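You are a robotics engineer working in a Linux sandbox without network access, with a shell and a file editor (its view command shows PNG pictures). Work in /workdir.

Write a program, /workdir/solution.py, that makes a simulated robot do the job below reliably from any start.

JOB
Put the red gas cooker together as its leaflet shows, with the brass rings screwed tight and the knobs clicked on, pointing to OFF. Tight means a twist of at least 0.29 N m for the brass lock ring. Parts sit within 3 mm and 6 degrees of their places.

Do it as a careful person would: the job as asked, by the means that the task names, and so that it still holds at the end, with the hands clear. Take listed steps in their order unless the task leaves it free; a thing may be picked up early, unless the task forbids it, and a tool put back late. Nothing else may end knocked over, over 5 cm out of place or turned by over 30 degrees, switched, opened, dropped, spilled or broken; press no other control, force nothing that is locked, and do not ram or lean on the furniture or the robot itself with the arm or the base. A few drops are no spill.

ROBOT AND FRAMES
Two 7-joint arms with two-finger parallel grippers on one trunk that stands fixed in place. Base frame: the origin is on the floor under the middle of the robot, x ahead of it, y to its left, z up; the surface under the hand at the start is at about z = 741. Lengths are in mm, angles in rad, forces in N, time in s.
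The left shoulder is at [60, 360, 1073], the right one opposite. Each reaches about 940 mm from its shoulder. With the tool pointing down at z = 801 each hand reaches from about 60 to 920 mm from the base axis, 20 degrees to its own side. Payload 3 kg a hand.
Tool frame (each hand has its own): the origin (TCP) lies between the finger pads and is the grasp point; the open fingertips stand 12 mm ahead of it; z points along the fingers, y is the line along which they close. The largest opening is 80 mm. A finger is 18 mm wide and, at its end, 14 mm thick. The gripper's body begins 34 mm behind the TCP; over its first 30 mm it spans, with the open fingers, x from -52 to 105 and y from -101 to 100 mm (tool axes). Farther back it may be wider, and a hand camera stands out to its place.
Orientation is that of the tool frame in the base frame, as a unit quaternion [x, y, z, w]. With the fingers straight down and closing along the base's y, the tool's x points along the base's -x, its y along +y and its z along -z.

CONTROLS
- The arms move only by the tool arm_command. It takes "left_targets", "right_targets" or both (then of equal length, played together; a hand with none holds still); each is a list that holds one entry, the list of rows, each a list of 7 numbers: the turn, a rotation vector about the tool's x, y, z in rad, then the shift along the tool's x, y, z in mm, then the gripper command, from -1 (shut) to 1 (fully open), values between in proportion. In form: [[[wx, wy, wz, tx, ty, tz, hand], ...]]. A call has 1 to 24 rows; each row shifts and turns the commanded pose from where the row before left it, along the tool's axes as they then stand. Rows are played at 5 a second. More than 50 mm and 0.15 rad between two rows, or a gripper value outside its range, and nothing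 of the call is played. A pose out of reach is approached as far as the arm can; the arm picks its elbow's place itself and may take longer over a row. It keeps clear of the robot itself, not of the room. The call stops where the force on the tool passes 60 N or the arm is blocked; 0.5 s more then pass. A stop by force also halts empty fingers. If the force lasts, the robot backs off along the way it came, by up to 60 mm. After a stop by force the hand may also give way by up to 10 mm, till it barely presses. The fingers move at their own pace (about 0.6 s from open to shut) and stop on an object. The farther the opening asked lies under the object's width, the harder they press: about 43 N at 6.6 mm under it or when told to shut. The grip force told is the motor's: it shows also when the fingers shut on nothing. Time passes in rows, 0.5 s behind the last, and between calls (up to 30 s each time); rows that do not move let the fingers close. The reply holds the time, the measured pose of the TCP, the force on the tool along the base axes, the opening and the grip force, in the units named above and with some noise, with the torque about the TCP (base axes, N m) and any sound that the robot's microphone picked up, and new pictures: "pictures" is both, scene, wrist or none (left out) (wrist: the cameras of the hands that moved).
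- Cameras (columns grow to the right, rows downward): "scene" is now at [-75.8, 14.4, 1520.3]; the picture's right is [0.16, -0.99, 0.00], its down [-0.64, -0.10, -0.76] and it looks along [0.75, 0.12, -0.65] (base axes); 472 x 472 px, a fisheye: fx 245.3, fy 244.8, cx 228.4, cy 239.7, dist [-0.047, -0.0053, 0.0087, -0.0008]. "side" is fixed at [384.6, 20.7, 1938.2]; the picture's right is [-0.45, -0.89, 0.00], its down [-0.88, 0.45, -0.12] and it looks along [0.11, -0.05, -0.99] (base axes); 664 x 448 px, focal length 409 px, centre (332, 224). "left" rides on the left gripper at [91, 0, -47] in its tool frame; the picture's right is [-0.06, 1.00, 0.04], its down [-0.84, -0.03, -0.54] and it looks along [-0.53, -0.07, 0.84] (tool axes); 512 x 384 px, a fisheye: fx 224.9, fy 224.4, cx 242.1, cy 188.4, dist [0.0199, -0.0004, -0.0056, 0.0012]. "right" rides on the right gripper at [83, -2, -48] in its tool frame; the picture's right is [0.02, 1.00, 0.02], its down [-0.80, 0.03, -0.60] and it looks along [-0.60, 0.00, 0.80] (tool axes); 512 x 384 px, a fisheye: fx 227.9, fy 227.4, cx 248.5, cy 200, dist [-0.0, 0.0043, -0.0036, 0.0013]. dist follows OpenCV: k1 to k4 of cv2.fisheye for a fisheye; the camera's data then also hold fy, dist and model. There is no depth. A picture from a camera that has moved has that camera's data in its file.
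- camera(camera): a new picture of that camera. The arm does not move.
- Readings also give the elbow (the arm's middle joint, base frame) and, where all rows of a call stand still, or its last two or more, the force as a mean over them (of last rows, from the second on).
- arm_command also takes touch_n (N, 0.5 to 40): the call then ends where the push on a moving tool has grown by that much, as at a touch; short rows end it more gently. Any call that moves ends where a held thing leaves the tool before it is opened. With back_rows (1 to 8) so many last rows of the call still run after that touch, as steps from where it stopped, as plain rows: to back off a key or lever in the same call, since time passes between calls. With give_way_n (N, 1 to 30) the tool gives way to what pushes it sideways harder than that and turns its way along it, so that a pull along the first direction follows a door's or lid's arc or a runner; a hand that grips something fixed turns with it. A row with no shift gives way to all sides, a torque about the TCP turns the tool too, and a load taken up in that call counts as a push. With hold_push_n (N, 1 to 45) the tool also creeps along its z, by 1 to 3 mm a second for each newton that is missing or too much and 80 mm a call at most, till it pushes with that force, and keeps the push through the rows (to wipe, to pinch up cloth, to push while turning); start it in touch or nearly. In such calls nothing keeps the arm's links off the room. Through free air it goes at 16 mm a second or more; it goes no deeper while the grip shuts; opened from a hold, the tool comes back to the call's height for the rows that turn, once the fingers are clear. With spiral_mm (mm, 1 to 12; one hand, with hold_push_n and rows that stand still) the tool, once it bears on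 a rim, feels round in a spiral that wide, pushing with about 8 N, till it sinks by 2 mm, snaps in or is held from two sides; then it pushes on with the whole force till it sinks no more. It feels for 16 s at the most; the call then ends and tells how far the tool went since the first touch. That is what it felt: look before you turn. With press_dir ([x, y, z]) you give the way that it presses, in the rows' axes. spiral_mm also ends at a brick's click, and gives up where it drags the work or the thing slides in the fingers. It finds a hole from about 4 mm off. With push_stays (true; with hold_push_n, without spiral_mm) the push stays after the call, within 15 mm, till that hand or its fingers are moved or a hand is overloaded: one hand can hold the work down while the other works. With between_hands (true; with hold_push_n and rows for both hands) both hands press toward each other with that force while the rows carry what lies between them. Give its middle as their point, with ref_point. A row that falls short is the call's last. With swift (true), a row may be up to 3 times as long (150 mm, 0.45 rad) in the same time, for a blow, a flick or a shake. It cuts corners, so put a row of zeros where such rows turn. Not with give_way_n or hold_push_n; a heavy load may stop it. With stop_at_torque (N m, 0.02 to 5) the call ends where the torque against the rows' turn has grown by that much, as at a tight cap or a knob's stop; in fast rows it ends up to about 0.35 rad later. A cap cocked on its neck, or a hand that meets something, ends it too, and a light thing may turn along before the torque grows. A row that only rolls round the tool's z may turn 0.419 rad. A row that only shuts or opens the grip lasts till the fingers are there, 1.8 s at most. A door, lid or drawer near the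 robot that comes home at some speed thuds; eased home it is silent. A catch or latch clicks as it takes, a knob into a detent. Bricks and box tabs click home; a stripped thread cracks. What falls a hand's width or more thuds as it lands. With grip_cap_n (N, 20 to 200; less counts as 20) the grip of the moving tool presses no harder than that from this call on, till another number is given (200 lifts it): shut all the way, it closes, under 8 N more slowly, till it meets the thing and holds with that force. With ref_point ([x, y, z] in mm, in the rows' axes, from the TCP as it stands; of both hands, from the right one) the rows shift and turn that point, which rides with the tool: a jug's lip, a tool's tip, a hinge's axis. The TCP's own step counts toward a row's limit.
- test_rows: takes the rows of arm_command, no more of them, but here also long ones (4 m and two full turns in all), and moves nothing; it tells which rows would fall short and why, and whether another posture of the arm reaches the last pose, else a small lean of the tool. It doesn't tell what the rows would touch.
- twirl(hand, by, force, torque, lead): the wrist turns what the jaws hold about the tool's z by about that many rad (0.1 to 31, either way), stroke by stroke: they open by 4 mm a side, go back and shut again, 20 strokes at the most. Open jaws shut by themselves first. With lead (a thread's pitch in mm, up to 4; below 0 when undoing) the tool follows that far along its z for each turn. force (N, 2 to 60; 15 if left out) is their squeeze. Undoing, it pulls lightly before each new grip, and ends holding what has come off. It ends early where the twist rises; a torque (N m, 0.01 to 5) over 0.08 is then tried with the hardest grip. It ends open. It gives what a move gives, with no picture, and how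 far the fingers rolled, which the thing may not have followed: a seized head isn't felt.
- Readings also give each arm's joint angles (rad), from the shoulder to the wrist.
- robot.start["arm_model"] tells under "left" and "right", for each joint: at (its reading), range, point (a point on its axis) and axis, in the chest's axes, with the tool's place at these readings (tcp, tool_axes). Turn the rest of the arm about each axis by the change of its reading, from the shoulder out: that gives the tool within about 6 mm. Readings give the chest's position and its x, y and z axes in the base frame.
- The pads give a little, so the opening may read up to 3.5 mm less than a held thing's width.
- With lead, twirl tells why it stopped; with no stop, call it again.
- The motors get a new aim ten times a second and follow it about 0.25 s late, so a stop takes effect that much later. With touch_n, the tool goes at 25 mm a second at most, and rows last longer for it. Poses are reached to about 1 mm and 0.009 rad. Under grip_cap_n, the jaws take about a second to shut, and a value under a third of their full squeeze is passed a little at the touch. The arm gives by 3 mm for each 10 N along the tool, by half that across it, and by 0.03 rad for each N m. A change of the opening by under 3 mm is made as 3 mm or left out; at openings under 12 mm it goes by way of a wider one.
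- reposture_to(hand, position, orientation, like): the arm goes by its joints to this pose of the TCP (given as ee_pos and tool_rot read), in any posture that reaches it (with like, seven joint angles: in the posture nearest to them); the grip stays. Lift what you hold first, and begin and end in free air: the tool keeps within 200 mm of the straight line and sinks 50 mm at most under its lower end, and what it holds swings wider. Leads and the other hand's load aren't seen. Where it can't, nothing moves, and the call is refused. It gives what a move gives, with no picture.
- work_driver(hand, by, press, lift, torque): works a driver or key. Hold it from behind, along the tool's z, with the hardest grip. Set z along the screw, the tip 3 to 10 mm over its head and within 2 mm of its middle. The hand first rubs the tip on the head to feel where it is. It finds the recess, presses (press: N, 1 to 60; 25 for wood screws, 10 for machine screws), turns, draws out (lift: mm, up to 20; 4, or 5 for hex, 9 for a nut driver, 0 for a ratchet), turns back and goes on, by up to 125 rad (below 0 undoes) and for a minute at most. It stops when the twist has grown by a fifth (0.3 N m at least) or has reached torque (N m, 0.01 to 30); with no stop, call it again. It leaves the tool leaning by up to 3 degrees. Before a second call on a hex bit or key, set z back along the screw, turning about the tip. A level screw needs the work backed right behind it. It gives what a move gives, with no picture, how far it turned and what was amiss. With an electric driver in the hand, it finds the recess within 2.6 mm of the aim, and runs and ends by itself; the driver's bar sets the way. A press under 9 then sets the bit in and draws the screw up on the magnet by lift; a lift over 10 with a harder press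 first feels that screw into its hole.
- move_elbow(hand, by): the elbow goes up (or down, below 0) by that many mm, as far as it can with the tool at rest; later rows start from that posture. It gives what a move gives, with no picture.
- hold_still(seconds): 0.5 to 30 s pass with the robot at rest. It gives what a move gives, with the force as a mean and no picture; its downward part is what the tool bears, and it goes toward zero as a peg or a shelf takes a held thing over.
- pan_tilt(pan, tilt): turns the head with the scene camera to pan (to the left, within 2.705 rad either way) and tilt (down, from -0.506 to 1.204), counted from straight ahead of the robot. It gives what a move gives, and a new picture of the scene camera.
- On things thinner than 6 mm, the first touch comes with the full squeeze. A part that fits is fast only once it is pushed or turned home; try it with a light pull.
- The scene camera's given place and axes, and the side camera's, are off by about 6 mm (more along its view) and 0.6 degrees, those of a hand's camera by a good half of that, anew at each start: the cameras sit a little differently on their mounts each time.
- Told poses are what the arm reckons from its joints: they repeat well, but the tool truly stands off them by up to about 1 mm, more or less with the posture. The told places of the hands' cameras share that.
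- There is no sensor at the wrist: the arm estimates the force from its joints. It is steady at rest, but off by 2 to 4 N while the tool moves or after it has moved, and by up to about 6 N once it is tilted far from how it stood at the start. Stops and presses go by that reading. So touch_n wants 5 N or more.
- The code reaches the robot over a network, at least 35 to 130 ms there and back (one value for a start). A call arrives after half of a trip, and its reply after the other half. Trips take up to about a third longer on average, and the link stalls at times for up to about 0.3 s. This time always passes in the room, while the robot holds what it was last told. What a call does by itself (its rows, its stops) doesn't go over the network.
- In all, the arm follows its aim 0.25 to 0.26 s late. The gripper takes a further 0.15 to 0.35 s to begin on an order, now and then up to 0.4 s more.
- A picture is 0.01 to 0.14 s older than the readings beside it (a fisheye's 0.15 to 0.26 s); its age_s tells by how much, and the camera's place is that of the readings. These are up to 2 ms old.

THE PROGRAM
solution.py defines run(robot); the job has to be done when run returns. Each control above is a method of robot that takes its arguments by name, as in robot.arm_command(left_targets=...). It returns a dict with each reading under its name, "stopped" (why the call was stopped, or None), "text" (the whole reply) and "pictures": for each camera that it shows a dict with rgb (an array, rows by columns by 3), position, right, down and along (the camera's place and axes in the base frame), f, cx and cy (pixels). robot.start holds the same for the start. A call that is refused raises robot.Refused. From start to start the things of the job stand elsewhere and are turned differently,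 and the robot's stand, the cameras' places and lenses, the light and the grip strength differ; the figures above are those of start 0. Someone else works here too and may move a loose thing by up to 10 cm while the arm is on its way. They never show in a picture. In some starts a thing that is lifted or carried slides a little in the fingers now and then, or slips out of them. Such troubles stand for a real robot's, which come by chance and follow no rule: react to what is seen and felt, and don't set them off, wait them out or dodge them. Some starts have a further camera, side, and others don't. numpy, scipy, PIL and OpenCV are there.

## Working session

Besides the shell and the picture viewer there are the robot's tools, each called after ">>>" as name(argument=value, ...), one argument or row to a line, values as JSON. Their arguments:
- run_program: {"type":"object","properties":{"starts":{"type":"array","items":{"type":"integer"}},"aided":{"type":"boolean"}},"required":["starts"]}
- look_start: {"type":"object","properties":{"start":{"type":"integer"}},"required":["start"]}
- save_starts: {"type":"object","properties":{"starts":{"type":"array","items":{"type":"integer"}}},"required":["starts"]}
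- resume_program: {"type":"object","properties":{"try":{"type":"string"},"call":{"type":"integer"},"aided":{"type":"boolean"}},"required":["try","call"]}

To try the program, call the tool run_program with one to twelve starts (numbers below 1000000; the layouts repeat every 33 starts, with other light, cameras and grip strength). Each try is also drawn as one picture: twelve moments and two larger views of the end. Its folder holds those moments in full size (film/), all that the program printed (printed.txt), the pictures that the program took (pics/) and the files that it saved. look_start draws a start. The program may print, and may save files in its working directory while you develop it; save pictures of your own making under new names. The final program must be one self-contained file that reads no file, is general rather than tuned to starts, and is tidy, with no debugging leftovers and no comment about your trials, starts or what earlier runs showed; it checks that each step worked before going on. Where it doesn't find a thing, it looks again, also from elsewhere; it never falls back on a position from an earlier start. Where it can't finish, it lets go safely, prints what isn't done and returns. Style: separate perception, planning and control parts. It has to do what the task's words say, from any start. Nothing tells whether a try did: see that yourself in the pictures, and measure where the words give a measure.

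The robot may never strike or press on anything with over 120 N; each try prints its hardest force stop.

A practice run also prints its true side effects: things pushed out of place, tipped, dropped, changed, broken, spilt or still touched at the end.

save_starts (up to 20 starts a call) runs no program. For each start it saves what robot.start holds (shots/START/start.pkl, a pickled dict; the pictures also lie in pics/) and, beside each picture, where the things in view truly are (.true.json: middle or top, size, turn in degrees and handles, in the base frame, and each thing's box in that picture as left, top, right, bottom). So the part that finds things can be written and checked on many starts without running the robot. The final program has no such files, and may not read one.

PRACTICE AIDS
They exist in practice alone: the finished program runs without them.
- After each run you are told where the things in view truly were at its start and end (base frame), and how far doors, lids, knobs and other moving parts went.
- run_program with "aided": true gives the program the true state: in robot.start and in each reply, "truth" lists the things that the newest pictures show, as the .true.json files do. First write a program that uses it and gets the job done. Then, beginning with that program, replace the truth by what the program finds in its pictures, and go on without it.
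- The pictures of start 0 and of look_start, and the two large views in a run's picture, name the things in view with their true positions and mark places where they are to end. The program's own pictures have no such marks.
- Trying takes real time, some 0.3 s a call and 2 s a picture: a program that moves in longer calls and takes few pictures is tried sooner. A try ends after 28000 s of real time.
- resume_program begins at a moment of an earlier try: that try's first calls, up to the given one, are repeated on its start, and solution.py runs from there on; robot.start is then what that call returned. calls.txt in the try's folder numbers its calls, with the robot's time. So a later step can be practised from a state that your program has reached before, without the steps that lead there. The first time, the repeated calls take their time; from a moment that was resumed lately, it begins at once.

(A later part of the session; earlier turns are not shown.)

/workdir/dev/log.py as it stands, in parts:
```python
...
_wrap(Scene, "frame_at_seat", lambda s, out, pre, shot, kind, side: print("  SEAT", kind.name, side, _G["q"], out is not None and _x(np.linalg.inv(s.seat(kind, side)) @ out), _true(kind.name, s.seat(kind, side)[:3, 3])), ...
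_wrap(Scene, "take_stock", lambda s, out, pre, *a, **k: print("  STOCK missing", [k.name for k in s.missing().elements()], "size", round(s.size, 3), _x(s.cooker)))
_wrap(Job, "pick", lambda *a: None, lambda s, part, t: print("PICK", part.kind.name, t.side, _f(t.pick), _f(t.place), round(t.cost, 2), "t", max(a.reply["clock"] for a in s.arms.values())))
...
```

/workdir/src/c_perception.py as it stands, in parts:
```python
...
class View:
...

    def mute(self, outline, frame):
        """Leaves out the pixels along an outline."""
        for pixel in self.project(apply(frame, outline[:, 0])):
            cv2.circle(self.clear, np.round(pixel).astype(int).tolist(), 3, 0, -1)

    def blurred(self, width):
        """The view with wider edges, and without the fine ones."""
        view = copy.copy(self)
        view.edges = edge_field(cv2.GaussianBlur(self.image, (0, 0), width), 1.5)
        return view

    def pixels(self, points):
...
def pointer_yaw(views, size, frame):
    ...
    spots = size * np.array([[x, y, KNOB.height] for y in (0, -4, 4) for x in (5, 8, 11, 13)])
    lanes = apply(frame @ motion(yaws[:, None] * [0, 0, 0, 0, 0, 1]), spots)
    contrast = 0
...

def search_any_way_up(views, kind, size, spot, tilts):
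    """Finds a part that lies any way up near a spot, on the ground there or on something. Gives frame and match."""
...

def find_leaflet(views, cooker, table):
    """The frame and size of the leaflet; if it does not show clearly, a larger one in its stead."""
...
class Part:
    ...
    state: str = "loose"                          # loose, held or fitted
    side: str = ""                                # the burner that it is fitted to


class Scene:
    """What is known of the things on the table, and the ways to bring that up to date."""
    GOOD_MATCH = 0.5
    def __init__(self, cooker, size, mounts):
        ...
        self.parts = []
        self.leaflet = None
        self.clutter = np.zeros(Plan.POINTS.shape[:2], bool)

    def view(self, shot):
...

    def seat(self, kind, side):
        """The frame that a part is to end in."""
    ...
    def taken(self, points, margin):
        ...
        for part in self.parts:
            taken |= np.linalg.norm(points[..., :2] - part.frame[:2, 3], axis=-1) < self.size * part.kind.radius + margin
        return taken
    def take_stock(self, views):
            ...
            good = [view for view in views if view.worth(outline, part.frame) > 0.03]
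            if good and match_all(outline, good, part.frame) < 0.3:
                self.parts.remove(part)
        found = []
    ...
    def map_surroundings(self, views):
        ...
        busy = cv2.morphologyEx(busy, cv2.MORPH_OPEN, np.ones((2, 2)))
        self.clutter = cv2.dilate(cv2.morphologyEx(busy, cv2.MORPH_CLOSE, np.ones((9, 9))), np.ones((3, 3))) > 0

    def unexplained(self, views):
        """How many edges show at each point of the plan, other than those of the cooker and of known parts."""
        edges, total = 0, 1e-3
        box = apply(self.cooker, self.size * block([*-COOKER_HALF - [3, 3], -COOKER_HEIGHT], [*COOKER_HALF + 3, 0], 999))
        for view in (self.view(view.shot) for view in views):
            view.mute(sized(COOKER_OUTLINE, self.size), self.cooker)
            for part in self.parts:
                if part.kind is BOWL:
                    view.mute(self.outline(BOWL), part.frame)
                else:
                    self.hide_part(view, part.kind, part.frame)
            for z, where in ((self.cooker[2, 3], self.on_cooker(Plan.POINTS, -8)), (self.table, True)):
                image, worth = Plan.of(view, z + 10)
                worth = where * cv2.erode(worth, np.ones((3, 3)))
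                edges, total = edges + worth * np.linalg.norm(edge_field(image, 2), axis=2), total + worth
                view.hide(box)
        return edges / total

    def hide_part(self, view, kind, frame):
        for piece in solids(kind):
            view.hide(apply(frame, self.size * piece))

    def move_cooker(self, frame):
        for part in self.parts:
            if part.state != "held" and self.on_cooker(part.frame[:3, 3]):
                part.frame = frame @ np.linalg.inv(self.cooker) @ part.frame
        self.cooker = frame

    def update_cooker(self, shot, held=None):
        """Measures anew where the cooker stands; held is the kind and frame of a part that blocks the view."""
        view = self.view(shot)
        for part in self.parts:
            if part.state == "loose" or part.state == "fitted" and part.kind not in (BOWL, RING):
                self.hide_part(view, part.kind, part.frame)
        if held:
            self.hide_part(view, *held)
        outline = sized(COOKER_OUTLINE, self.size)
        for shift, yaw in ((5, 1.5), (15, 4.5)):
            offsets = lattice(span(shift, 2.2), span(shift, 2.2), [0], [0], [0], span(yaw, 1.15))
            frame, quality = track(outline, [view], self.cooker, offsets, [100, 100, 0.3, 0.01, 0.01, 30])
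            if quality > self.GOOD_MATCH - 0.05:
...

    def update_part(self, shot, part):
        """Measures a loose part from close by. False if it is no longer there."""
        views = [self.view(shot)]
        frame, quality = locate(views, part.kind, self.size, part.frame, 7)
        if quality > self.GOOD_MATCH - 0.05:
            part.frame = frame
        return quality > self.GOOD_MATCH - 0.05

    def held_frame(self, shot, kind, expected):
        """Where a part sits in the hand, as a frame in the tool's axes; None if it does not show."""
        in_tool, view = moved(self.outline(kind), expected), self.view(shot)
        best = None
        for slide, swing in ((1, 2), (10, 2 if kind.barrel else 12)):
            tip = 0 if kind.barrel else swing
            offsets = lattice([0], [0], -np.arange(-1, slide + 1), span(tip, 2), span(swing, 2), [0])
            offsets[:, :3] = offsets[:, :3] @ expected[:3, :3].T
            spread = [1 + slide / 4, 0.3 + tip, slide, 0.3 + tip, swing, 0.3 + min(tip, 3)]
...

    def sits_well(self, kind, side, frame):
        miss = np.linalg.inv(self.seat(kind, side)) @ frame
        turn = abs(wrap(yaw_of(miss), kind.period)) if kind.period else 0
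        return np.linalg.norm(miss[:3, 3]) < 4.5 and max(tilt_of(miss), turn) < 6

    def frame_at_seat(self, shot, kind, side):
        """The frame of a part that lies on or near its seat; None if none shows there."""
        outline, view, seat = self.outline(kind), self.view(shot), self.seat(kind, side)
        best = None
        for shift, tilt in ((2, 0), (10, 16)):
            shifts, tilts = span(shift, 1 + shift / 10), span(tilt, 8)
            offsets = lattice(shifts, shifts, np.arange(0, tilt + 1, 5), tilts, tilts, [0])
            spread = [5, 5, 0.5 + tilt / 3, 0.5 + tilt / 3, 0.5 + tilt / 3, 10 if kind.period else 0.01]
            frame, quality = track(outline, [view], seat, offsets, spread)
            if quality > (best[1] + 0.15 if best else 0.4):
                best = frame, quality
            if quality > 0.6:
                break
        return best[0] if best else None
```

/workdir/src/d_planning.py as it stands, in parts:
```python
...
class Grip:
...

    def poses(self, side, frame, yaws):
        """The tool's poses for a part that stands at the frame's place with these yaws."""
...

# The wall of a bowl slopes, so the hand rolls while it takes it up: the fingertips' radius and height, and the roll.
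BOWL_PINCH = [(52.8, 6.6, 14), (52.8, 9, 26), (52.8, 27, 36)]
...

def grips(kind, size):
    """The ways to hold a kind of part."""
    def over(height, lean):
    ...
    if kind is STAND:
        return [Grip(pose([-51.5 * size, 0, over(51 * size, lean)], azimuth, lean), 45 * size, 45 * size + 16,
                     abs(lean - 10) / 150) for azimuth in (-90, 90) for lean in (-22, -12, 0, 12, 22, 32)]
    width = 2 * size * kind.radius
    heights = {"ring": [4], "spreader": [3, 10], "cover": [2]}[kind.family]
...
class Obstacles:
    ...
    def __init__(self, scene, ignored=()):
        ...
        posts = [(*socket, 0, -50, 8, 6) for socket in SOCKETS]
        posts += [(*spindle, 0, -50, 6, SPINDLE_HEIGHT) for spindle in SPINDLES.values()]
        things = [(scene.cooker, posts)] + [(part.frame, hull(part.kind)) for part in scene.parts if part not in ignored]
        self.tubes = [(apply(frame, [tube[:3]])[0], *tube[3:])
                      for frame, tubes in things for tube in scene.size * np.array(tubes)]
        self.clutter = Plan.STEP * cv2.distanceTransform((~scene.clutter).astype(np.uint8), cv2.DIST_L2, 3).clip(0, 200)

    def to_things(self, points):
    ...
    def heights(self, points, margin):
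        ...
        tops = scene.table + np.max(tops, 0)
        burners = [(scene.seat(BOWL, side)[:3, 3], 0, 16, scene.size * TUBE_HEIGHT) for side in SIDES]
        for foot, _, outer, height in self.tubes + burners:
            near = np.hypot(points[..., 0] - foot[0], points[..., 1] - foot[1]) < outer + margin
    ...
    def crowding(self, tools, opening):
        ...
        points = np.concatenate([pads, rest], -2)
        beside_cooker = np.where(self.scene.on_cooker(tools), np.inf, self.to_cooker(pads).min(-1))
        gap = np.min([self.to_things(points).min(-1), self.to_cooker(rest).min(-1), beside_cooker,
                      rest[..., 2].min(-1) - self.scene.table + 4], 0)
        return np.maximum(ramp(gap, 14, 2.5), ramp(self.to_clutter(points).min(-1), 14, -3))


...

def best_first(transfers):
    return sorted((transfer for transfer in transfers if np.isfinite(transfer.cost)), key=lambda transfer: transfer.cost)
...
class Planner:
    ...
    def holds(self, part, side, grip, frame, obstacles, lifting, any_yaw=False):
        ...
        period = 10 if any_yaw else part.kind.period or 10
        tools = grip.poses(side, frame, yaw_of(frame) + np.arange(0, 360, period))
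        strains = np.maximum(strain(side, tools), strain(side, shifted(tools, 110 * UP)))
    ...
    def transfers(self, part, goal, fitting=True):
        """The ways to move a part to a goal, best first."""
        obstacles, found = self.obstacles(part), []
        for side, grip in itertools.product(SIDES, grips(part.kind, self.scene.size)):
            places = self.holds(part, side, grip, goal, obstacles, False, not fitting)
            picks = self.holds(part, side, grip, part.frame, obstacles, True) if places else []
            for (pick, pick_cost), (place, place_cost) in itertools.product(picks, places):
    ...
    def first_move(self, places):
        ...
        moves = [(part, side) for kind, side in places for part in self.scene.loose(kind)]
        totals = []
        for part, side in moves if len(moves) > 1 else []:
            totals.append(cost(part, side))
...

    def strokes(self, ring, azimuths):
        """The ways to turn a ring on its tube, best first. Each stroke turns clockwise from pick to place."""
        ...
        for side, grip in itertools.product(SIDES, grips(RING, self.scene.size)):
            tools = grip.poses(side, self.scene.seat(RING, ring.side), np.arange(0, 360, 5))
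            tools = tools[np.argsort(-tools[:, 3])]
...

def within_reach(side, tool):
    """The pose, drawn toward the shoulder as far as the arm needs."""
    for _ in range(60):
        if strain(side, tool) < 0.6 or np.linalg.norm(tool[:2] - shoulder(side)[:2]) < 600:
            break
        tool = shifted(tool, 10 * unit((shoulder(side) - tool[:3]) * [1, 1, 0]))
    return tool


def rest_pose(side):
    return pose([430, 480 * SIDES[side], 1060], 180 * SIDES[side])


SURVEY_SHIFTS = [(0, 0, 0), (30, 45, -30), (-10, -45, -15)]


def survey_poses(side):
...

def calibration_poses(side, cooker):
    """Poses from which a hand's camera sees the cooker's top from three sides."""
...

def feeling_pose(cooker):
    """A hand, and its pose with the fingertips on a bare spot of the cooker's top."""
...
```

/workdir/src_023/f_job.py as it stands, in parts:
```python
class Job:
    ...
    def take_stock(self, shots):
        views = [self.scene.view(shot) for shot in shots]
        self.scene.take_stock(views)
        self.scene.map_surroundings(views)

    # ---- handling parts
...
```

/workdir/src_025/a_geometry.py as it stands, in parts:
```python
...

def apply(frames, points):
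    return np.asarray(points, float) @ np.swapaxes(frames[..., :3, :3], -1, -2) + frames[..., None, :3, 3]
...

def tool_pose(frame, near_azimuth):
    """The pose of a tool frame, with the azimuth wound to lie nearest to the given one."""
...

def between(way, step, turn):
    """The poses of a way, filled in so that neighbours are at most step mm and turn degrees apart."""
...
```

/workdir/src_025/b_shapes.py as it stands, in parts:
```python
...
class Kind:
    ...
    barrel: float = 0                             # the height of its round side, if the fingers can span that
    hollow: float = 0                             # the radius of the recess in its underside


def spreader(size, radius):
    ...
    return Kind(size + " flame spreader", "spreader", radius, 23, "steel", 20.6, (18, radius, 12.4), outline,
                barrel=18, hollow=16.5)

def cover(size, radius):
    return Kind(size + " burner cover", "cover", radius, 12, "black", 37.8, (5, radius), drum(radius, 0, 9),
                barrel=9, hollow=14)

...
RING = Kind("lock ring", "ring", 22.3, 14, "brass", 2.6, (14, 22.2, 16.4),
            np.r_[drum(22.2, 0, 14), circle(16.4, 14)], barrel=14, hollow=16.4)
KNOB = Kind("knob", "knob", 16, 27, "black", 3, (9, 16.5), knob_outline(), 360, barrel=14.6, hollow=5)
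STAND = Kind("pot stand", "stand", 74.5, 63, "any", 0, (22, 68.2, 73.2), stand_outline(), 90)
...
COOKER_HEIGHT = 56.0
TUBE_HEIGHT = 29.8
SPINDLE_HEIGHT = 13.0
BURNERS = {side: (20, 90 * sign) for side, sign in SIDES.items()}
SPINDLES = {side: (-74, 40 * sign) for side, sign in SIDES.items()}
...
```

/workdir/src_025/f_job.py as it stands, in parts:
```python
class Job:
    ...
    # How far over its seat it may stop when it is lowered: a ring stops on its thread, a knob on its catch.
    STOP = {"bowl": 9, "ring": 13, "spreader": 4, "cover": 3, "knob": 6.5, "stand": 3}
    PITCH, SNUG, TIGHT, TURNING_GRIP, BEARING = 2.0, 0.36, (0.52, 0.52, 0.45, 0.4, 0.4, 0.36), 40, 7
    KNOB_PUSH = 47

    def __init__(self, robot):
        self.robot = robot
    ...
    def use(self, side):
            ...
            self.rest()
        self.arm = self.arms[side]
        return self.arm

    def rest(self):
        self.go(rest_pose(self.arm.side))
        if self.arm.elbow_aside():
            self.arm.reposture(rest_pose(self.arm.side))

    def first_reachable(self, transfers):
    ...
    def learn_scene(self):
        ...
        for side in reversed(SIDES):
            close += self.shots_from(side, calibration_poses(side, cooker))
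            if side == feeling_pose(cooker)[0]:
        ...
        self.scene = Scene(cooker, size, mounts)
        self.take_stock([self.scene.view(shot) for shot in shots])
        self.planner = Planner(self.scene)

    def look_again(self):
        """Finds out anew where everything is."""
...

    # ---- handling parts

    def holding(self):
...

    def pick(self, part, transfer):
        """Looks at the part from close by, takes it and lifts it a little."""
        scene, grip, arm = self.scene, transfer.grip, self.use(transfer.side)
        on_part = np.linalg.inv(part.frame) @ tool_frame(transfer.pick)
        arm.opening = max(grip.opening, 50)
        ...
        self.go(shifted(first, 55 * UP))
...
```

View /tmp/f.png

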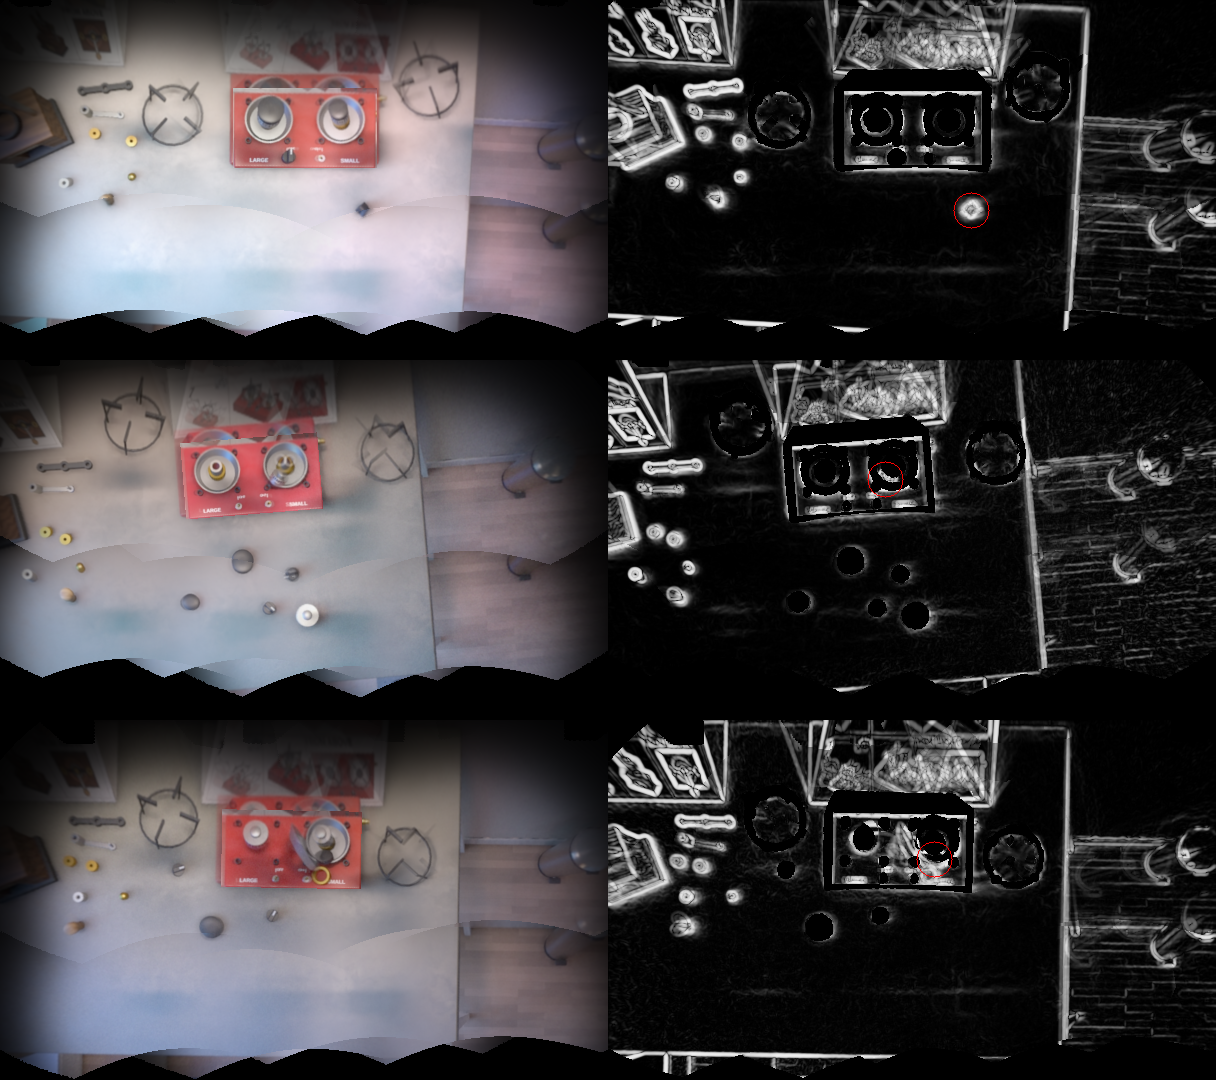

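```bash
cd /workdir && python - <<'EOF'
import sys; sys.path.insert(0,'dev')
from ed import *
swap('a_geometry.py','def tool_pose(frame, near_azimuth):','def between(','''def tool_pose(frames, near_azimuth):
    """The poses of tool frames, with the azimuth wound to lie nearest to the given one."""
    yaw, pitch, roll = Rotation.from_matrix(frames[..., :3, :3] * [1, -1, -1]).as_euler("ZYX", degrees=True).T
    angles = np.stack([near_azimuth + wrap(yaw - near_azimuth), -pitch, roll], -1)
    return np.concatenate([frames[..., :3, 3], angles], -1)


''')
edit('a_geometry.py',('''def apply(frames, points):''','''def turned(frame, yaws):
    """The frame, turned about its own z by each of the angles."""
    return frame @ motion(np.outer(yaws, [0, 0, 0, 0, 0, 1]))


def apply(frames, points):'''))

# ---------------- perception
edit('c_perception.py',
("apply(frame @ motion(yaws[:, None] * [0, 0, 0, 0, 0, 1]), spots)","apply(turned(frame, yaws), spots)"),
('''    def mute(self, outline, frame):
        """Leaves out the pixels along an outline."""
        for pixel in self.project(apply(frame, outline[:, 0])):
            cv2.circle(self.clear, np.round(pixel).astype(int).tolist(), 3, 0, -1)

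    def blurred(self, width):
        """The view with wider edges, and without the fine ones."""
        view = copy.copy(self)
        view.edges = edge_field(cv2.GaussianBlur(self.image, (0, 0), width), 1.5)
        return view
''','''    def coarse(self, width, known):
        """The view with wider edges, but without the fine ones and those along a known outline."""
        view = copy.copy(self)
        view.edges = edge_field(cv2.GaussianBlur(self.image, (0, 0), width), 1.5)
        pixels, _, facing, _ = self.trace(known, self.from_base)
        for pixel in pixels[facing].round().astype(int).tolist():
            cv2.circle(view.edges, pixel, 3, (0, 0), -1)
        return view
'''))
swap('c_perception.py','def search_any_way_up(','def find_leaflet(','''def search_any_way_up(views, known, kind, size, spots, tilts):
    """Finds a part that lies on or over one of the spots, within a range of tilts. Gives its frame and its match."""
    random = np.random.default_rng(0)
    foot = upright([0, 0, -size * kind.height / 2])
    outline = moved(sized(all_round(kind), size), foot)
    angles = random.uniform([0, tilts[0], 0], [360, tilts[1], 360], spots.shape)
    frames = motion(np.c_[0 * spots, Rotation.from_euler("ZYZ", angles, True).as_rotvec(degrees=True)])
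    lowest = apply(frames @ foot, corners(kind, size)[::3])[..., 2].min(1)
    frames[:, :3, 3] = spots - np.outer(lowest, UP)
    coarse = [view.coarse(1 + kind.radius / 40, known) for view in views]
    quality = match_many(outline, coarse, frames)
    for stage, kept, jitter in ((coarse, 150, 3.5), (coarse, 60, 2.5), (coarse, 30, 1.8), (views, 15, 1.2), (views, 8, 0.7)):
        jitter *= np.r_[1, 1, 1.5, [90 / kind.radius] * 3] * random.normal(0, 1, (kept, 10 + 400 // kept, 6))
        jitter[:, 0] = 0
        trials = frames[np.argsort(-quality)[:kept], None] @ motion(jitter)
        quality = match_many(outline, stage, trials.reshape(-1, 4, 4)).reshape(kept, -1)
        frames, quality = trials[np.arange(kept), quality.argmax(1)], quality.max(1)
    frame, quality = track(outline, views, frames[quality.argmax()], np.zeros((1, 6)), [3, 3, 3, 6, 6, 6])
    return frame @ foot, quality


''')
edit('c_perception.py',
('''        self.leaflet = None
        self.clutter = np.zeros(Plan.POINTS.shape[:2], bool)
''','''        self.last_seen = {}
        self.leaflet = None
        self.clutter = self.first_clutter = np.zeros(Plan.POINTS.shape[:2], bool)
'''),
('''    def seat(self, kind, side):''','''    def middle(self, part):
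        return apply(part.frame, [self.size * part.kind.height / 2 * UP])[0]

    def forget(self, part):
        self.parts.remove(part)
        self.last_seen[part.kind] = self.middle(part)

    def seat(self, kind, side):'''),
("points[..., :2] - part.frame[:2, 3], axis=-1) < self.size","points[..., :2] - self.middle(part)[:2], axis=-1) < self.size"),
('''            if good and match_all(outline, good, part.frame) < 0.3:
                self.parts.remove(part)''','''            if good and match_all(outline, good, part.frame) < 0.3 or part.askew():
                self.forget(part)'''),
('''np.ones((9, 9))), np.ones((3, 3))) > 0
''','''np.ones((9, 9))), np.ones((3, 3))) > 0
        if not self.first_clutter.any():
            self.first_clutter = cv2.dilate(self.clutter.astype(np.uint8), np.ones((5, 5))) > 0
'''),
('''    side: str = ""                                # the burner that it is fitted to
''','''    side: str = ""                                # the burner that it is fitted to

    def askew(self):
        return tilt_of(self.frame) > 5
'''))
swap('c_perception.py','    def unexplained(self, views):','    def hide_part(','''    def unexplained(self, views):
        """How many edges show at each point of the plan, beside those of the known parts and the cooker's sides."""
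        edges, total = 0, 1e-3
        box = apply(self.cooker, self.size * block([*-COOKER_HALF - 3, -COOKER_HEIGHT], [*COOKER_HALF + 3, 0], 999))
        for view in (self.view(view.shot) for view in views):
            for part in self.parts:
                if part.kind is not BOWL:
                    self.hide_part(view, part.kind, part.frame)
            for z, where in ((self.cooker[2, 3], self.on_cooker(Plan.POINTS, -8)), (self.table, ~self.first_clutter)):
                image, worth = Plan.of(view, z + 10)
                worth = where * cv2.erode(worth, np.ones((3, 3)))
                edges, total = edges + worth * np.linalg.norm(edge_field(image, 2), axis=2), total + worth
                view.hide(box)
        return edges / total

    def suspects(self, views, kind):
        """Groups of spots on which a missing part may lie, the likeliest group first."""
        def distances(point):
            return np.linalg.norm(Plan.POINTS - point[:2], axis=-1)

        random = np.random.default_rng(0)
        edges = np.maximum(self.unexplained(views), 0.25 * self.on_cooker(Plan.POINTS))
        odds = cv2.GaussianBlur(edges, (0, 0), 0.6 * kind.radius / Plan.STEP) ** 2
        odds /= 1 + (distances(self.last_seen.get(kind, apply(self.cooker, [[-220, 0, 0]])[0])) / 70) ** 3
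        for _ in range(4):
            near = distances(Plan.POINTS.reshape(-1, 2)[odds.argmax()]) < 55 + kind.radius / 2
            points = random.choice(Plan.POINTS[near], 8000 if kind.barrel else 24000, p=odds[near] / odds[near].sum())
            ground = np.where(self.on_cooker(points), self.cooker[2, 3], self.table)
            yield np.c_[points, ground + self.taken(points, 0) * random.uniform(-1, 6.5, len(points)).clip(0) ** 2]
            odds[near] *= 0.05

    def identify(self, shots, kind, spots):
        """Looks for a missing part that may lie any way up on one of the spots, and tells whether it is there."""
        views = [self.view(shot) for shot in shots]
        known = np.concatenate([moved(sized(COOKER_OUTLINE, self.size), self.cooker)]
                               + [moved(self.outline(part.kind), part.frame) for part in self.parts])
        outline, found = sized(all_round(kind), self.size), []
        for tilts in kind.tilts:
            frame, quality = search_any_way_up(views, known, kind, self.size, spots, tilts)
            part = Part(kind, frame)
            length = sum(view.trace(outline, view.from_base @ frame)[2].sum() for view in views)
            is_new = all(np.linalg.norm(self.middle(other) - self.middle(part)) > 9
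                         for other in self.parts if other.kind.colour == kind.colour)
            if quality > self.GOOD_MATCH and is_new and has_colour(views, kind, self.size, frame):
                found.append(((quality - 0.35) * length, part))
        if found:
            self.settle(max(found, key=lambda entry: entry[0])[1], views)
        return bool(found)

    def settle(self, part, views):
        """Adds a part that was found any way up: as fitted if it lies on its seat, and level if it nearly is."""
        kind = part.kind
        if kind is RING and tilt_of(part.frame) > 90:
            part.frame = part.frame @ flipped(RING, self.size)
        if not part.askew():
            place = part.frame[:3, 3]
            z = min((self.table, self.cooker[2, 3]), key=lambda z: abs(z - place[2]))
            level = upright([*place[:2], z if abs(z - place[2]) < 2.5 else place[2]], yaw_of(part.frame))
            part.frame = locate(views, kind, self.size, level, 2)[0]
        for side in SIDES:
            is_open = (kind, side) in PLACES and all((other.kind, other.side) != (kind, side) for other in self.parts)
            miss = part.frame[:3, 3] - self.seat(kind, side)[:3, 3]
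            on_thread = kind is RING and np.hypot(*miss[:2]) < 4 and miss[2] < self.size * THREAD_LENGTH
            if is_open and (on_thread or self.sits_well(kind, side, part.frame)):
                part.state, part.side = "fitted", side
        self.parts.append(part)

''')
swap('c_perception.py','    def sits_well(',None,'''    def sits_well(self, kind, side, frame):
        miss = np.linalg.inv(self.seat(kind, side)) @ frame
        turn = abs(wrap(yaw_of(miss), kind.period)) if kind.period else 0
        return np.hypot(*miss[:2, 3]) < 3.2 and abs(miss[2, 3]) < 3 and max(tilt_of(miss), turn) < 6

    def frame_at_seat(self, shots, kind, side):
        """The frame of a part that lies on or near its seat; None if none shows there."""
        outline, views, seat = self.outline(kind), [self.view(shot) for shot in shots], self.seat(kind, side)
        best = None
        for shift, tilt in ((2, 0), (10, 16)):
            shifts, tilts = span(shift, 1 + shift / 10), span(tilt, 8)
            offsets = lattice(shifts, shifts, np.linspace(0, 4 + tilt / 2, 4), tilts, tilts, [0])
            spread = [5, 5, 5, 2 + tilt / 3, 2 + tilt / 3, 10 if kind.period else 0.01]
            frame, quality = track(outline, views, seat, offsets, spread)
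            if quality > (best[1] + 0.08 if best else 0.4):
                best = frame, quality
            if quality > 0.7:
                break
        return best[0] if best else None


''')
edit('b_shapes.py',
('''    hollow: float = 0                             # the radius of the recess in its underside
''','''    hollow: float = 0                             # the radius of the recess in its underside
    tilts: tuple = ((0, 50),)                     # the ranges of tilt in which it may lie after a fall
'''),
("barrel=18, hollow=16.5)","barrel=18, hollow=16.5, tilts=((0, 50), (60, 110), (140, 180)))"),
("barrel=9, hollow=14)","barrel=9, hollow=14, tilts=((0, 35), (35, 80), (140, 180)))"),
("barrel=14, hollow=16.4)","barrel=14, hollow=16.4, tilts=((0, 45), (45, 90)))"),
("360, barrel=14.6, hollow=5)","360, barrel=14.6, hollow=5,\n            tilts=((0, 40), (75, 105), (115, 145), (165, 180)))"),
("TUBE_HEIGHT = 29.8\n","TUBE_HEIGHT = 29.8\nTHREAD_LENGTH = 13.0\n"))

# ---------------- planning
swap('d_planning.py','    def poses(self, side, frame, yaws):','# The wall of a bowl','''    def poses(self, side, frames):
        """The tool's poses for a part at each of these frames."""
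        return wound(side, tool_pose(frames @ tool_frame(self.tool), 0))


''')
edit('d_planning.py',
('''def grips(kind, size):
    """The ways to hold a kind of part."""''','''def grips(kind, size, fitting=True):
    """The ways to hold a kind of part. Across a prong a stand may droop, so that grip will not do for fitting it."""'''),
('''        return [Grip(pose([-51.5 * size, 0, over(51 * size, lean)], azimuth, lean), 45 * size, 45 * size + 16,
                     abs(lean - 10) / 150) for azimuth in (-90, 90) for lean in (-22, -12, 0, 12, 22, 32)]
''','''        along = [Grip(pose([-51.5 * size, 0, over(51 * size, lean)], azimuth, lean), 45 * size, 45 * size + 16,
                      abs(lean - 10) / 150) for azimuth in (-90, 90) for lean in (-22, -12, 0, 12, 22, 32)]
        across = [Grip(pose([-41 * size, 0, over(48 * size, lean)], 0, lean), 6 * size, 26, 0.8) for lean in (12, 22, 32)]
        return along if fitting else along + across
'''),
('''        posts += [(*spindle, 0, -50, 6, SPINDLE_HEIGHT) for spindle in SPINDLES.values()]
        things = [(scene.cooker, posts)] + [(part.frame, hull(part.kind)) for part in scene.parts if part not in ignored]
        self.tubes = [(apply(frame, [tube[:3]])[0], *tube[3:])
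                      for frame, tubes in things for tube in scene.size * np.array(tubes)]
''','''        posts += [(*spindle, 0, -50, 6, SPINDLE_HEIGHT) for spindle in SPINDLES.values()]
        posts += [(*burner, 0, -50, 15, TUBE_HEIGHT) for burner in BURNERS.values()]
        things = [(scene.cooker, posts)] + [(part.frame, hull(part.kind)) for part in scene.parts if part not in ignored]
        self.tubes = [(apply(frame, [tube[:3]])[0], *tube[3:])
                      for frame, tubes in things for tube in scene.size * np.array(tubes)]
'''),
('''        burners = [(scene.seat(BOWL, side)[:3, 3], 0, 16, scene.size * TUBE_HEIGHT) for side in SIDES]
        for foot, _, outer, height in self.tubes + burners:''','''        for foot, _, outer, height in self.tubes:'''),
('''        beside_cooker = np.where(self.scene.on_cooker(tools), np.inf, self.to_cooker(pads).min(-1))
        gap = np.min([self.to_things(points).min(-1), self.to_cooker(rest).min(-1), beside_cooker,
                      rest[..., 2].min(-1) - self.scene.table + 4], 0)
        return np.maximum(ramp(gap, 14, 2.5), ramp(self.to_clutter(points).min(-1), 14, -3))
''','''        from_cooker = self.to_cooker(pads).min(-1)
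        gap = np.min([self.to_things(points).min(-1), self.to_cooker(rest).min(-1),
                      np.where(self.scene.on_cooker(tools), np.inf, from_cooker),
                      rest[..., 2].min(-1) - self.scene.table + 4], 0)
        sunk = np.minimum(from_cooker, pads[..., 2].min(-1) - self.scene.table) < -2
        return np.max([ramp(gap, 14, 2.5), ramp(self.to_clutter(points).min(-1), 14, -3), sunk], 0)
'''),
('''        tools = grip.poses(side, frame, yaw_of(frame) + np.arange(0, 360, period))''','''        tools = grip.poses(side, turned(frame, np.arange(0, 360, period)))'''),
('''        obstacles, found = self.obstacles(part), []
        for side, grip in itertools.product(SIDES, grips(part.kind, self.scene.size)):
            places = self.holds(part, side, grip, goal, obstacles, False, not fitting)
            picks = self.holds(part, side, grip, part.frame, obstacles, True) if places else []''','''        at_start, at_goal, found = Obstacles(self.scene, [part]), self.obstacles(part), []
        for side, grip in itertools.product(SIDES, grips(part.kind, self.scene.size, fitting)):
            places = self.holds(part, side, grip, goal, at_goal, False, not fitting)
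            picks = self.holds(part, side, grip, part.frame, at_start, True) if places else []'''),
('''        totals = []
        for part, side in moves if len(moves) > 1 else []:''','''        strays = [move for move in moves if move[0].askew() or self.scene.on_cooker(move[0].frame[:3, 3])]
        if strays:
            return min(strays, key=lambda move: cost(*move))
        totals = []
        for part, side in moves if len(moves) > 1 else []:'''),
("tools = grip.poses(side, self.scene.seat(RING, ring.side), np.arange(0, 360, 5))","tools = grip.poses(side, turned(self.scene.seat(RING, ring.side), np.arange(0, 360, 5)))"),
('''    def strokes(self, ring, azimuths):''','''    def tumbles(self, part):
        """The ways to take a part by its round side, however it lies, and set it down more nearly upright."""
        scene, obstacles, found = self.scene, Obstacles(self.scene, [part]), []
        width = 2 * scene.size * part.kind.radius
        middle = apply(part.frame, [scene.size * part.kind.barrel / 2 * UP])[0]
        spots = np.array(list(itertools.islice(self.free_spots(part), 3))).reshape(-1, 3)
        for side in SIDES:
            picks = lattice([0], [0], [0, 3, 6, 9, 12], np.arange(0, 360, 10), [-22, -12, 0, 15, 30], span(30, 10))
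            picks = wound(side, shifted(picks, middle))
            axes = part.frame[:3, 2] @ tool_frame(picks)[:, :3, :3]
            usable = (np.abs(axes[:, 1]) < 0.3) & (strain(side, picks) < 1)
            picks, axes = picks[usable], axes[usable]
            if not len(picks):
                continue
            costs = burden(strain(side, picks), 0.9 * obstacles.crowding(picks, width + 12)) + self.doubt(side, picks)
            costs += 2 * np.abs(axes[:, 1]) + ((picks[:, 2] - middle[2]) / 14) ** 2 + np.abs(picks[:, 5]) / 80
            tilts = np.abs(wrap(np.degrees(np.arctan2(axes[:, :1], -axes[:, 2:])) - TUMBLE_LEANS)).min(1)
            for i in np.argsort(costs + tilts / 50)[:12:3]:
                grip = Grip(tool_pose(np.linalg.inv(part.frame) @ tool_frame(picks[i]), 0), width, width + 12, 0)
                for spot in spots if np.isfinite(costs[i]) else []:
                    place, cost = self.laying(part, side, grip, picks[i], spot, obstacles)
                    found.append(Transfer(side, grip, picks[i], place, costs[i] + cost))
        return best_first(found)

    def laying(self, part, side, grip, pick, spot, obstacles):
        """The best pose, and its cost, for letting go of a part just over a spot so that it tips upright."""
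        held = np.linalg.inv(tool_frame(grip.tool))
        tools = lattice([0], [0], [0], np.arange(0, 360, 15), TUMBLE_LEANS, [0])
        frames, blocks = tool_frame(tools), hand_blocks(grip.opening)
        bodies = (apply(held, corners(part.kind, self.scene.size)), 0), (blocks[0], 2), (np.concatenate(blocks[4:]), 8)
        tools[:, 2] = np.max([gap - apply(frames, points)[..., 2].min(1) for points, gap in bodies], 0)
        tools = wound(side, shifted(tools, spot))
        flips = [flip_risk(side, pick, tool) for tool in tools]
        costs = burden(strain(side, tools), obstacles.crowding(tools, grip.opening), flips) + self.doubt(side, tools)
        costs += np.array([tilt_of(frame) for frame in frames @ held]) / 50 + np.abs(tools[:, 3] - pick[3]) / 1500
        return tools[costs.argmin()], costs.min()

    def strokes(self, ring, azimuths):'''),
('''def best_first(transfers):''','''TUMBLE_LEANS = np.array([-20, 0, 20, 40, 55])


def best_first(transfers):'''))
swap('d_planning.py','def within_reach(side, tool):','def rest_pose(','''def within_reach(side, tool):
    """The pose, drawn toward the middle of the arm's reach as far as the arm needs."""
    for _ in range(60):
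        outward = (tool[:3] - shoulder(side)) * [1, 1, 0]
        excess = np.linalg.norm(outward) - 540
        if strain(side, tool) < 0.6 or abs(excess) < 60:
            break
        tool = shifted(tool, -10 * np.sign(excess) * unit(outward))
    return tool


def nearer_side(spot):
    return min(SIDES, key=lambda side: np.linalg.norm(spot[:3] - shoulder(side)))


''')
swap('d_planning.py','def calibration_poses(','def feeling_pose(','''def look_poses(side, spot, z):
    """Poses at about height z from which a hand's camera sees a spot from three sides."""
    back = (shoulder(side) - spot) * [1, 1, 0]
    slant = np.interp(np.linalg.norm(back), [480, 680], [0, 30])
    return [within_reach(side, pose(np.r_[spot[:2], z - lean / 2] + 2.3 * lean * unit(back),
                                    bearing(side, spot) + turn * SIDES[side], lean))
            for turn, lean in ((180, 0), (90, 0), (15, slant))]


def second_look(side, spot, z, azimuth):
    """A pose from which a spot shows from another side than from this azimuth."""
    return min(look_poses(side, spot, z), key=lambda tool: abs(abs(tool[3] - azimuth) - 115))


''')

# ---------------- job
edit('f_job.py',
('"bowl": 9, "ring": 13,','"bowl": 9, "ring": THREAD_LENGTH,'),
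('''            close += self.shots_from(side, calibration_poses(side, cooker))''','''            spot = apply(cooker, [[-15, 30 * SIDES[side], 0]])[0]
            close += self.shots_from(side, look_poses(side, spot, spot[2] + 150))'''),
('''        self.take_stock([self.scene.view(shot) for shot in shots])
''','''        views = [self.scene.view(shot) for shot in shots]
        self.scene.take_stock(views)
        self.scene.map_surroundings(views)
'''))
swap('f_job.py','    def look_again(self):','    # ---- handling parts','''    def look_again(self, kinds):
        """Finds out anew where everything is, and searches for what is missing of these kinds."""
        scene = self.scene
        views = [scene.view(shot) for shot in self.survey()]
        scene.find_cooker(views)
        scene.take_stock(views)
        for kind in kinds:
            for spots in scene.suspects(views, kind) if scene.missing()[kind] else []:
                side = nearer_side(spots.mean(0))
                poses = look_poses(side, spots.mean(0), scene.cooker[2, 3] + self.LOOK_HEIGHT)
                if scene.identify(self.shots_from(side, poses), kind, spots):
                    break
        scene.map_surroundings(views)
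        self.unsure = False

''')
swap('f_job.py','    def pick(self, part, transfer):','        if short > 4:','''    def pick(self, part, transfer):
        """Looks at the part from close by, takes it and lifts it a little."""
        scene, grip, arm = self.scene, transfer.grip, self.use(transfer.side)
        on_part = np.linalg.inv(part.frame) @ tool_frame(transfer.pick)
        arm.opening = max(grip.opening, 50)
        first = bowl_pinch(scene.size, grip, transfer.pick)[0] if part.kind is BOWL else transfer.pick
        self.go(shifted(first, 55 * UP))
        shot = arm.shot()
        if not scene.update_part(shot, part):
            scene.forget(part)
            scene.take_stock([scene.view(shot)])
            raise Trouble(f"the {part.kind.name} is not where it was")
        goal = tool_pose(part.frame @ on_part, transfer.pick[3])
        way = bowl_pinch(scene.size, grip, goal) if part.kind is BOWL else [goal]
        clear = apply(part.frame, corners(part.kind, scene.size))[:, 2].max() + 21 - way[0][2]
        closing = tool_frame(way[0])[:3, 1]
        out = (UP - closing[2] * closing) / (1 - closing[2] ** 2)
        arm.opening = grip.opening
        arm.travel(shifted(way[0], (clear + 10) * out), shifted(way[0], clear * out), step=8)
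        short = arm.feel(shifted(way[0], (clear - 3) * out), way[0], step=3.5)
''')
edit('f_job.py',
("    KNOB_PUSH = 47\n","    KNOB_PUSH = 47\n    LOOK_HEIGHT = 120\n"),
('''        shot = self.arm.shot()
        scene.update_cooker(shot)
        frame = scene.frame_at_seat(shot, kind, part.side)
        if frame is None or not scene.sits_well(kind, part.side, frame):
            scene.parts.remove(part)
''','''        arm = self.arm
        look = second_look(arm.side, part.frame[:3, 3], scene.cooker[2, 3] + self.LOOK_HEIGHT, arm.aim[3])
        shots = [arm.shot()] + self.shots_from(arm.side, [look])
        self.check_cooker(shots[1])
        frame = scene.frame_at_seat(shots, kind, part.side)
        if frame is None or not scene.sits_well(kind, part.side, frame):
            scene.forget(part)
'''),
('''            if scene.on_cooker(goal) and not scene.update_cooker(shot, (kind, shot.tool @ held)):
                self.unsure = True
                raise Trouble("the cooker is not where it was")
''','''            self.check_cooker(shot, (kind, shot.tool @ held))
'''),
('''    # ---- handling parts
''','''    def check_cooker(self, shot, held=None):
        if not self.scene.update_cooker(shot, held):
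            self.unsure = True
            raise Trouble("the cooker is not where it was")

    # ---- handling parts
'''),
('''    def carry(self, transfer, goal_of, height):
        """Carries the held part to a height over a goal and lines it up by sight. Gives the tool's pose at the goal."""''','''    def carry(self, transfer, side, height):
        """Carries the held part to a height over its seat and lines it up by sight. Gives the tool's pose at the seat."""'''),
("np.linalg.inv(goal_of()) @","np.linalg.inv(scene.seat(kind, side)) @"),
("tool_pose(goal_of() @ turn","tool_pose(scene.seat(kind, side) @ turn"),
("self.carry(transfer, lambda: scene.seat(kind, side), entry + 18)","self.carry(transfer, side, entry + 18)"),
("            self.look_again()\n","            self.look_again({kind for kind, _ in places})\n"),
('''            self.scene.parts.remove(self.load.part)
''','''            self.load.part.frame = arm.frame() @ self.load.frame
            self.scene.forget(self.load.part)
'''))
swap('f_job.py','''        transfer = self.first_reachable(planner.transfers(part, seat))''','    def put_back(self):','''        steady = not (part.askew() and part.kind.barrel)
        transfer = steady and self.first_reachable(planner.transfers(part, seat))
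        if transfer:
            self.pick(part, transfer)
            self.place(part, side, transfer)
            return self.finish(part)
        transfer = (steady and self.first_reachable(planner.relays(part, seat))
                    or part.kind.barrel and self.first_reachable(planner.tumbles(part)))
        if not transfer:
            scene.forget(part)
            raise Trouble(f"no hand can take the {part.kind.name}")
        self.pick(part, transfer)
        self.set_down(part, transfer)

    def set_down(self, part, transfer):
        """Sets the held part on the table, to take it anew from there."""
        self.go(shifted(transfer.place, 30 * UP))
        self.arm.feel(shifted(transfer.place, -1 * UP))
        part.state, part.frame = "loose", tool_frame(transfer.place) @ self.load.frame
        self.release(part, transfer.grip)
        if tilt_of(part.frame) > 0.5:
            self.scene.forget(part)

''')
swap('c_perception.py','    def update_part(self, shot, part):','    def held_frame(','''    def update_part(self, shot, part):
        """Measures a loose part from close by. False if it is no longer there."""
        views = [self.view(shot)]
        if part.askew():
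            place = upright(part.frame[:3, 3])
            lie = np.linalg.inv(place) @ part.frame
            outline, shifts = moved(sized(all_round(part.kind), self.size), lie), span(4.5, 1.5)
            frame, quality = track(outline, views, place, lattice(shifts, shifts, *[[0]] * 4), [3, 3] + [0.01] * 4)
            frame, quality = frame @ lie, quality + 0.1
        else:
            frame, quality = locate(views, part.kind, self.size, part.frame, 7)
        if quality > self.GOOD_MATCH - 0.05:
            part.frame = frame
        return quality > self.GOOD_MATCH - 0.05

''')
edit('/workdir/dev/log.py',
('_wrap(Scene, "take_stock"','''_search = search_any_way_up
def search_any_way_up(views, known, kind, size, spots, tilts):
    F, q = _search(views, known, kind, size, spots, tilts); c = apply(F, [size * kind.height / 2 * UP])[0]
    print("   band", tilts, f"q {q:.2f} T{tilt_of(F):.0f}", _f(c), "colour", has_colour(views, kind, size, F)); return F, q
def _ident(s, out, pre, shots, kind, spots):
    T = [(_f(t["centre"]), t["tilt"]) for t in _G["truth"] if t["name"].endswith(kind.name)]
    print("IDENT", kind.name, _f(spots.mean(0)), out and f"{_f(s.middle(s.parts[-1]))} T{tilt_of(s.parts[-1].frame):.0f} {s.parts[-1].state}", "TRUE", T)
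    pickle.dump(spots.astype(np.float32), open(f"spots{_G['n']:03d}.pkl", "wb"))
_wrap(Scene, "identify", _ident)
_wrap(Scene, "forget", lambda s, out, pre, part: print("  FORGET", part.kind.name, _f(s.last_seen[part.kind])))
_wrap(Scene, "take_stock"'''))
EOF
cat > dev/drops.py <<'EOF'
import random
_R = random.Random(); _D = {"n": Counter(), "fail": Counter()}
P_DROP, P_MISS, MAXN, LATE = 0.7, 0.0, 2, 0.7
_go = Job.go
def _go2(self, goal):
    load = self.load
    if load and self.scene.on_cooker(goal) and _D["n"][load.part.kind.family] < MAXN and _R.random() < P_DROP:
        arm = self.arm; _D["n"][load.part.kind.family] += 1
        poses = between([arm.aim, *self.planner.way_over(arm.aim, goal, load), goal], 40, 8)
        first = int(np.argmax(self.scene.on_cooker(poses, 20)))
        i = _R.randrange(max(first - 3, 1) if _R.random() < LATE else 1, max(len(poses) - 3, first + 1, 2)); poses = poses[:i + 5]
        rows = list(arm.targets(poses).values())[0][0]
        for r in rows[i:]: r[6] = min(load.grip.width + (30 if load.part.kind is BOWL else 14), 80) / 40 - 1
        for part in ([rows[:-12], rows[-12:]] if len(rows) > 24 else [rows]):
            arm.reply = self.robot.arm_command(**{arm.side + "_targets": [part]})
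        arm.aim = arm.wound_pose(); arm.opening = (rows[-1][6] + 1) * 40; arm.move(shifted(arm.aim, 25 * UP), step=4); arm.grip(0)
        print("DROP", load.part.kind.name, _f(arm.aim))
        raise Trouble("dropped " + load.part.kind.name)
    return _go(self, goal)
Job.go = _go2
_carry = Job.carry
def _carry2(self, *a):
    goal = _carry(self, *a)
    if _R.random() < P_MISS:
        a = _R.random() * 6.28; d = 2.6 * np.array([np.cos(a), np.sin(a), 0]); print("  OFFSET", _f(d)); goal = shifted(goal, d)
    return goal
Job.carry = _carry2
_fit = Job.fit_one
def _fit2(self, places):
    try: return _fit(self, places)
    except Trouble as t:
        if "not found" in str(t) or "no hand" in str(t):
            _D["fail"][places[0][0].family] += 1
            if _D["fail"][places[0][0].family] >= 2:
                print("SKIP", places[0][0].name); self.done += places
        raise
Job.fit_one = _fit2
_wrap(Job, "__init__", lambda s, *a: _R.seed(float(sum(s.robot.start["left_ee_pos"])) + float(np.mean(s.robot.start["pictures"]["left"]["rgb"]))))
EOF
bash dev/plan_all.sh
```

```text
0 kn:l12/53>-10/1.4 16
3 [l30,75] 11
4 [l30,75] 14
5 st:l32/38>39/1.4 14
7 [r30,60] stRELAY:l22/26>-11/0.8 stRELAY:NONE 25
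10 [r30,60] 10
12 bo:r0/-46>-26/1.5 [l30,75] 15
13 bo:l0/143>73/1.3 15
15 [r30,75] 9
18 [l38,45] [r30,75] kn:r0/-180>-6/1.4 9
19 [l30,60] stRELAY:NONE 20
20 kn:l0/109>179/1.3 14
21 [l30,75] kn:l22/-18>89/3.3 11
22 [r30,60] 10
24 bo:r0/-36>-75/1.2 [r38,60] [r22,75] 10
25 [r30,60] 10
26 co:l22/28>-1/1.2 knRELAY:r22/6>-11/1.5 26
27 sp:r30/-26>4/1.6 12
28 bo:l0/141>251/1.5 [l22,60] 13
29 [l38,60] [r22,75] 11
32 bo:r0/-34>-26/1.5 [r30,75] 9
```

```bash
cd /workdir/dev && cat > /tmp/t.py <<'EOF'
import sys; sys.path.insert(0,'/workdir/dev')
from t_plan import *
for s in (5,7,19):
    sc=scene_of(s); k=sc.size
    for p in [p for p in sc.parts if p.kind is S.STAND]:
        F=p.frame; o=[]; side=S.nearer_side(F[:3,3]); ob=S.Obstacles(sc,[p])
        for r in (41,50,60):
          for lean in (12,22,32,40,48):
            g=S.Grip(S.pose([-r*k,0,48*k+14],0,lean),6,26,0)
            t=g.poses(side,S.turned(F,np.arange(0,360,90)))
            st=np.maximum(S.strain(side,t),S.strain(side,S.shifted(t,110*S.UP))); i=st.argmin()
            o.append(f'{r}/{lean}:{st[i]:.2f},{ob.crowding(t[i:i+1],26)[0]:.1f}')
        print(s,F[:2,3].round(),round(S.yaw_of(F)),' '.join(o))
EOF
python /tmp/t.py
```

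```text
5 [922. 136.] 128 41/12:1.79,1.1 41/22:1.51,1.0 41/32:1.29,1.1 41/40:1.16,1.0 41/48:1.08,0.7 50/12:1.70,1.0 50/22:1.42,0.9 50/32:1.20,0.8 50/40:1.08,0.5 50/48:1.07,0.1 60/12:1.59,1.0 60/22:1.32,0.7 60/32:1.11,0.2 60/40:0.99,0.0 60/48:1.08,0.1
5 [ 821. -523.] 80 41/12:0.32,0.0 41/22:0.32,0.0 41/32:0.33,0.0 41/40:0.66,0.0 41/48:0.97,0.0 50/12:0.32,0.0 50/22:0.33,0.0 50/32:0.36,0.0 50/40:0.69,0.0 50/48:1.01,0.0 60/12:0.32,0.0 60/22:0.33,0.0 60/32:0.39,0.0 60/40:0.73,0.0 60/48:1.05,0.0
7 [878.  90.] 116 41/12:1.13,0.0 41/22:0.79,0.0 41/32:0.53,0.0 41/40:0.72,0.0 41/48:0.92,0.3 50/12:1.02,0.0 50/22:0.68,0.0 50/32:0.53,0.0 50/40:0.73,0.0 50/48:0.93,0.3 60/12:0.90,0.0 60/22:0.57,0.0 60/32:0.54,0.0 60/40:0.74,0.0 60/48:0.94,0.4
7 [ 946. -527.] -77 41/12:1.55,0.0 41/22:1.40,0.0 41/32:1.44,0.0 41/40:1.48,0.0 41/48:1.51,0.0 50/12:1.41,0.0 50/22:1.41,0.0 50/32:1.46,0.0 50/40:1.49,0.0 50/48:1.53,0.0 60/12:1.37,0.0 60/22:1.42,0.0 60/32:1.47,0.0 60/40:1.51,0.0 60/48:1.55,0.0
19 [933. 426.] 74 41/12:1.19,0.0 41/22:1.23,0.0 41/32:1.28,0.0 41/40:1.31,0.0 41/48:1.34,0.0 50/12:1.20,0.0 50/22:1.24,0.0 50/32:1.29,0.0 50/40:1.32,0.0 50/48:1.35,0.0 60/12:1.21,0.0 60/22:1.26,0.0 60/32:1.30,0.0 60/40:1.34,0.0 60/48:1.37,0.0
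19 [ 860. -210.] -50 41/12:0.63,0.0 41/22:0.43,0.0 41/32:0.69,0.0 41/40:0.93,0.0 41/48:1.17,0.0 50/12:0.57,0.0 50/22:0.39,0.0 50/32:0.69,0.0 50/40:0.93,0.0 50/48:1.18,0.0 60/12:0.50,0.0 60/22:0.39,0.0 60/32:0.69,0.0 60/40:0.94,0.0 60/48:1.18,0.0
```

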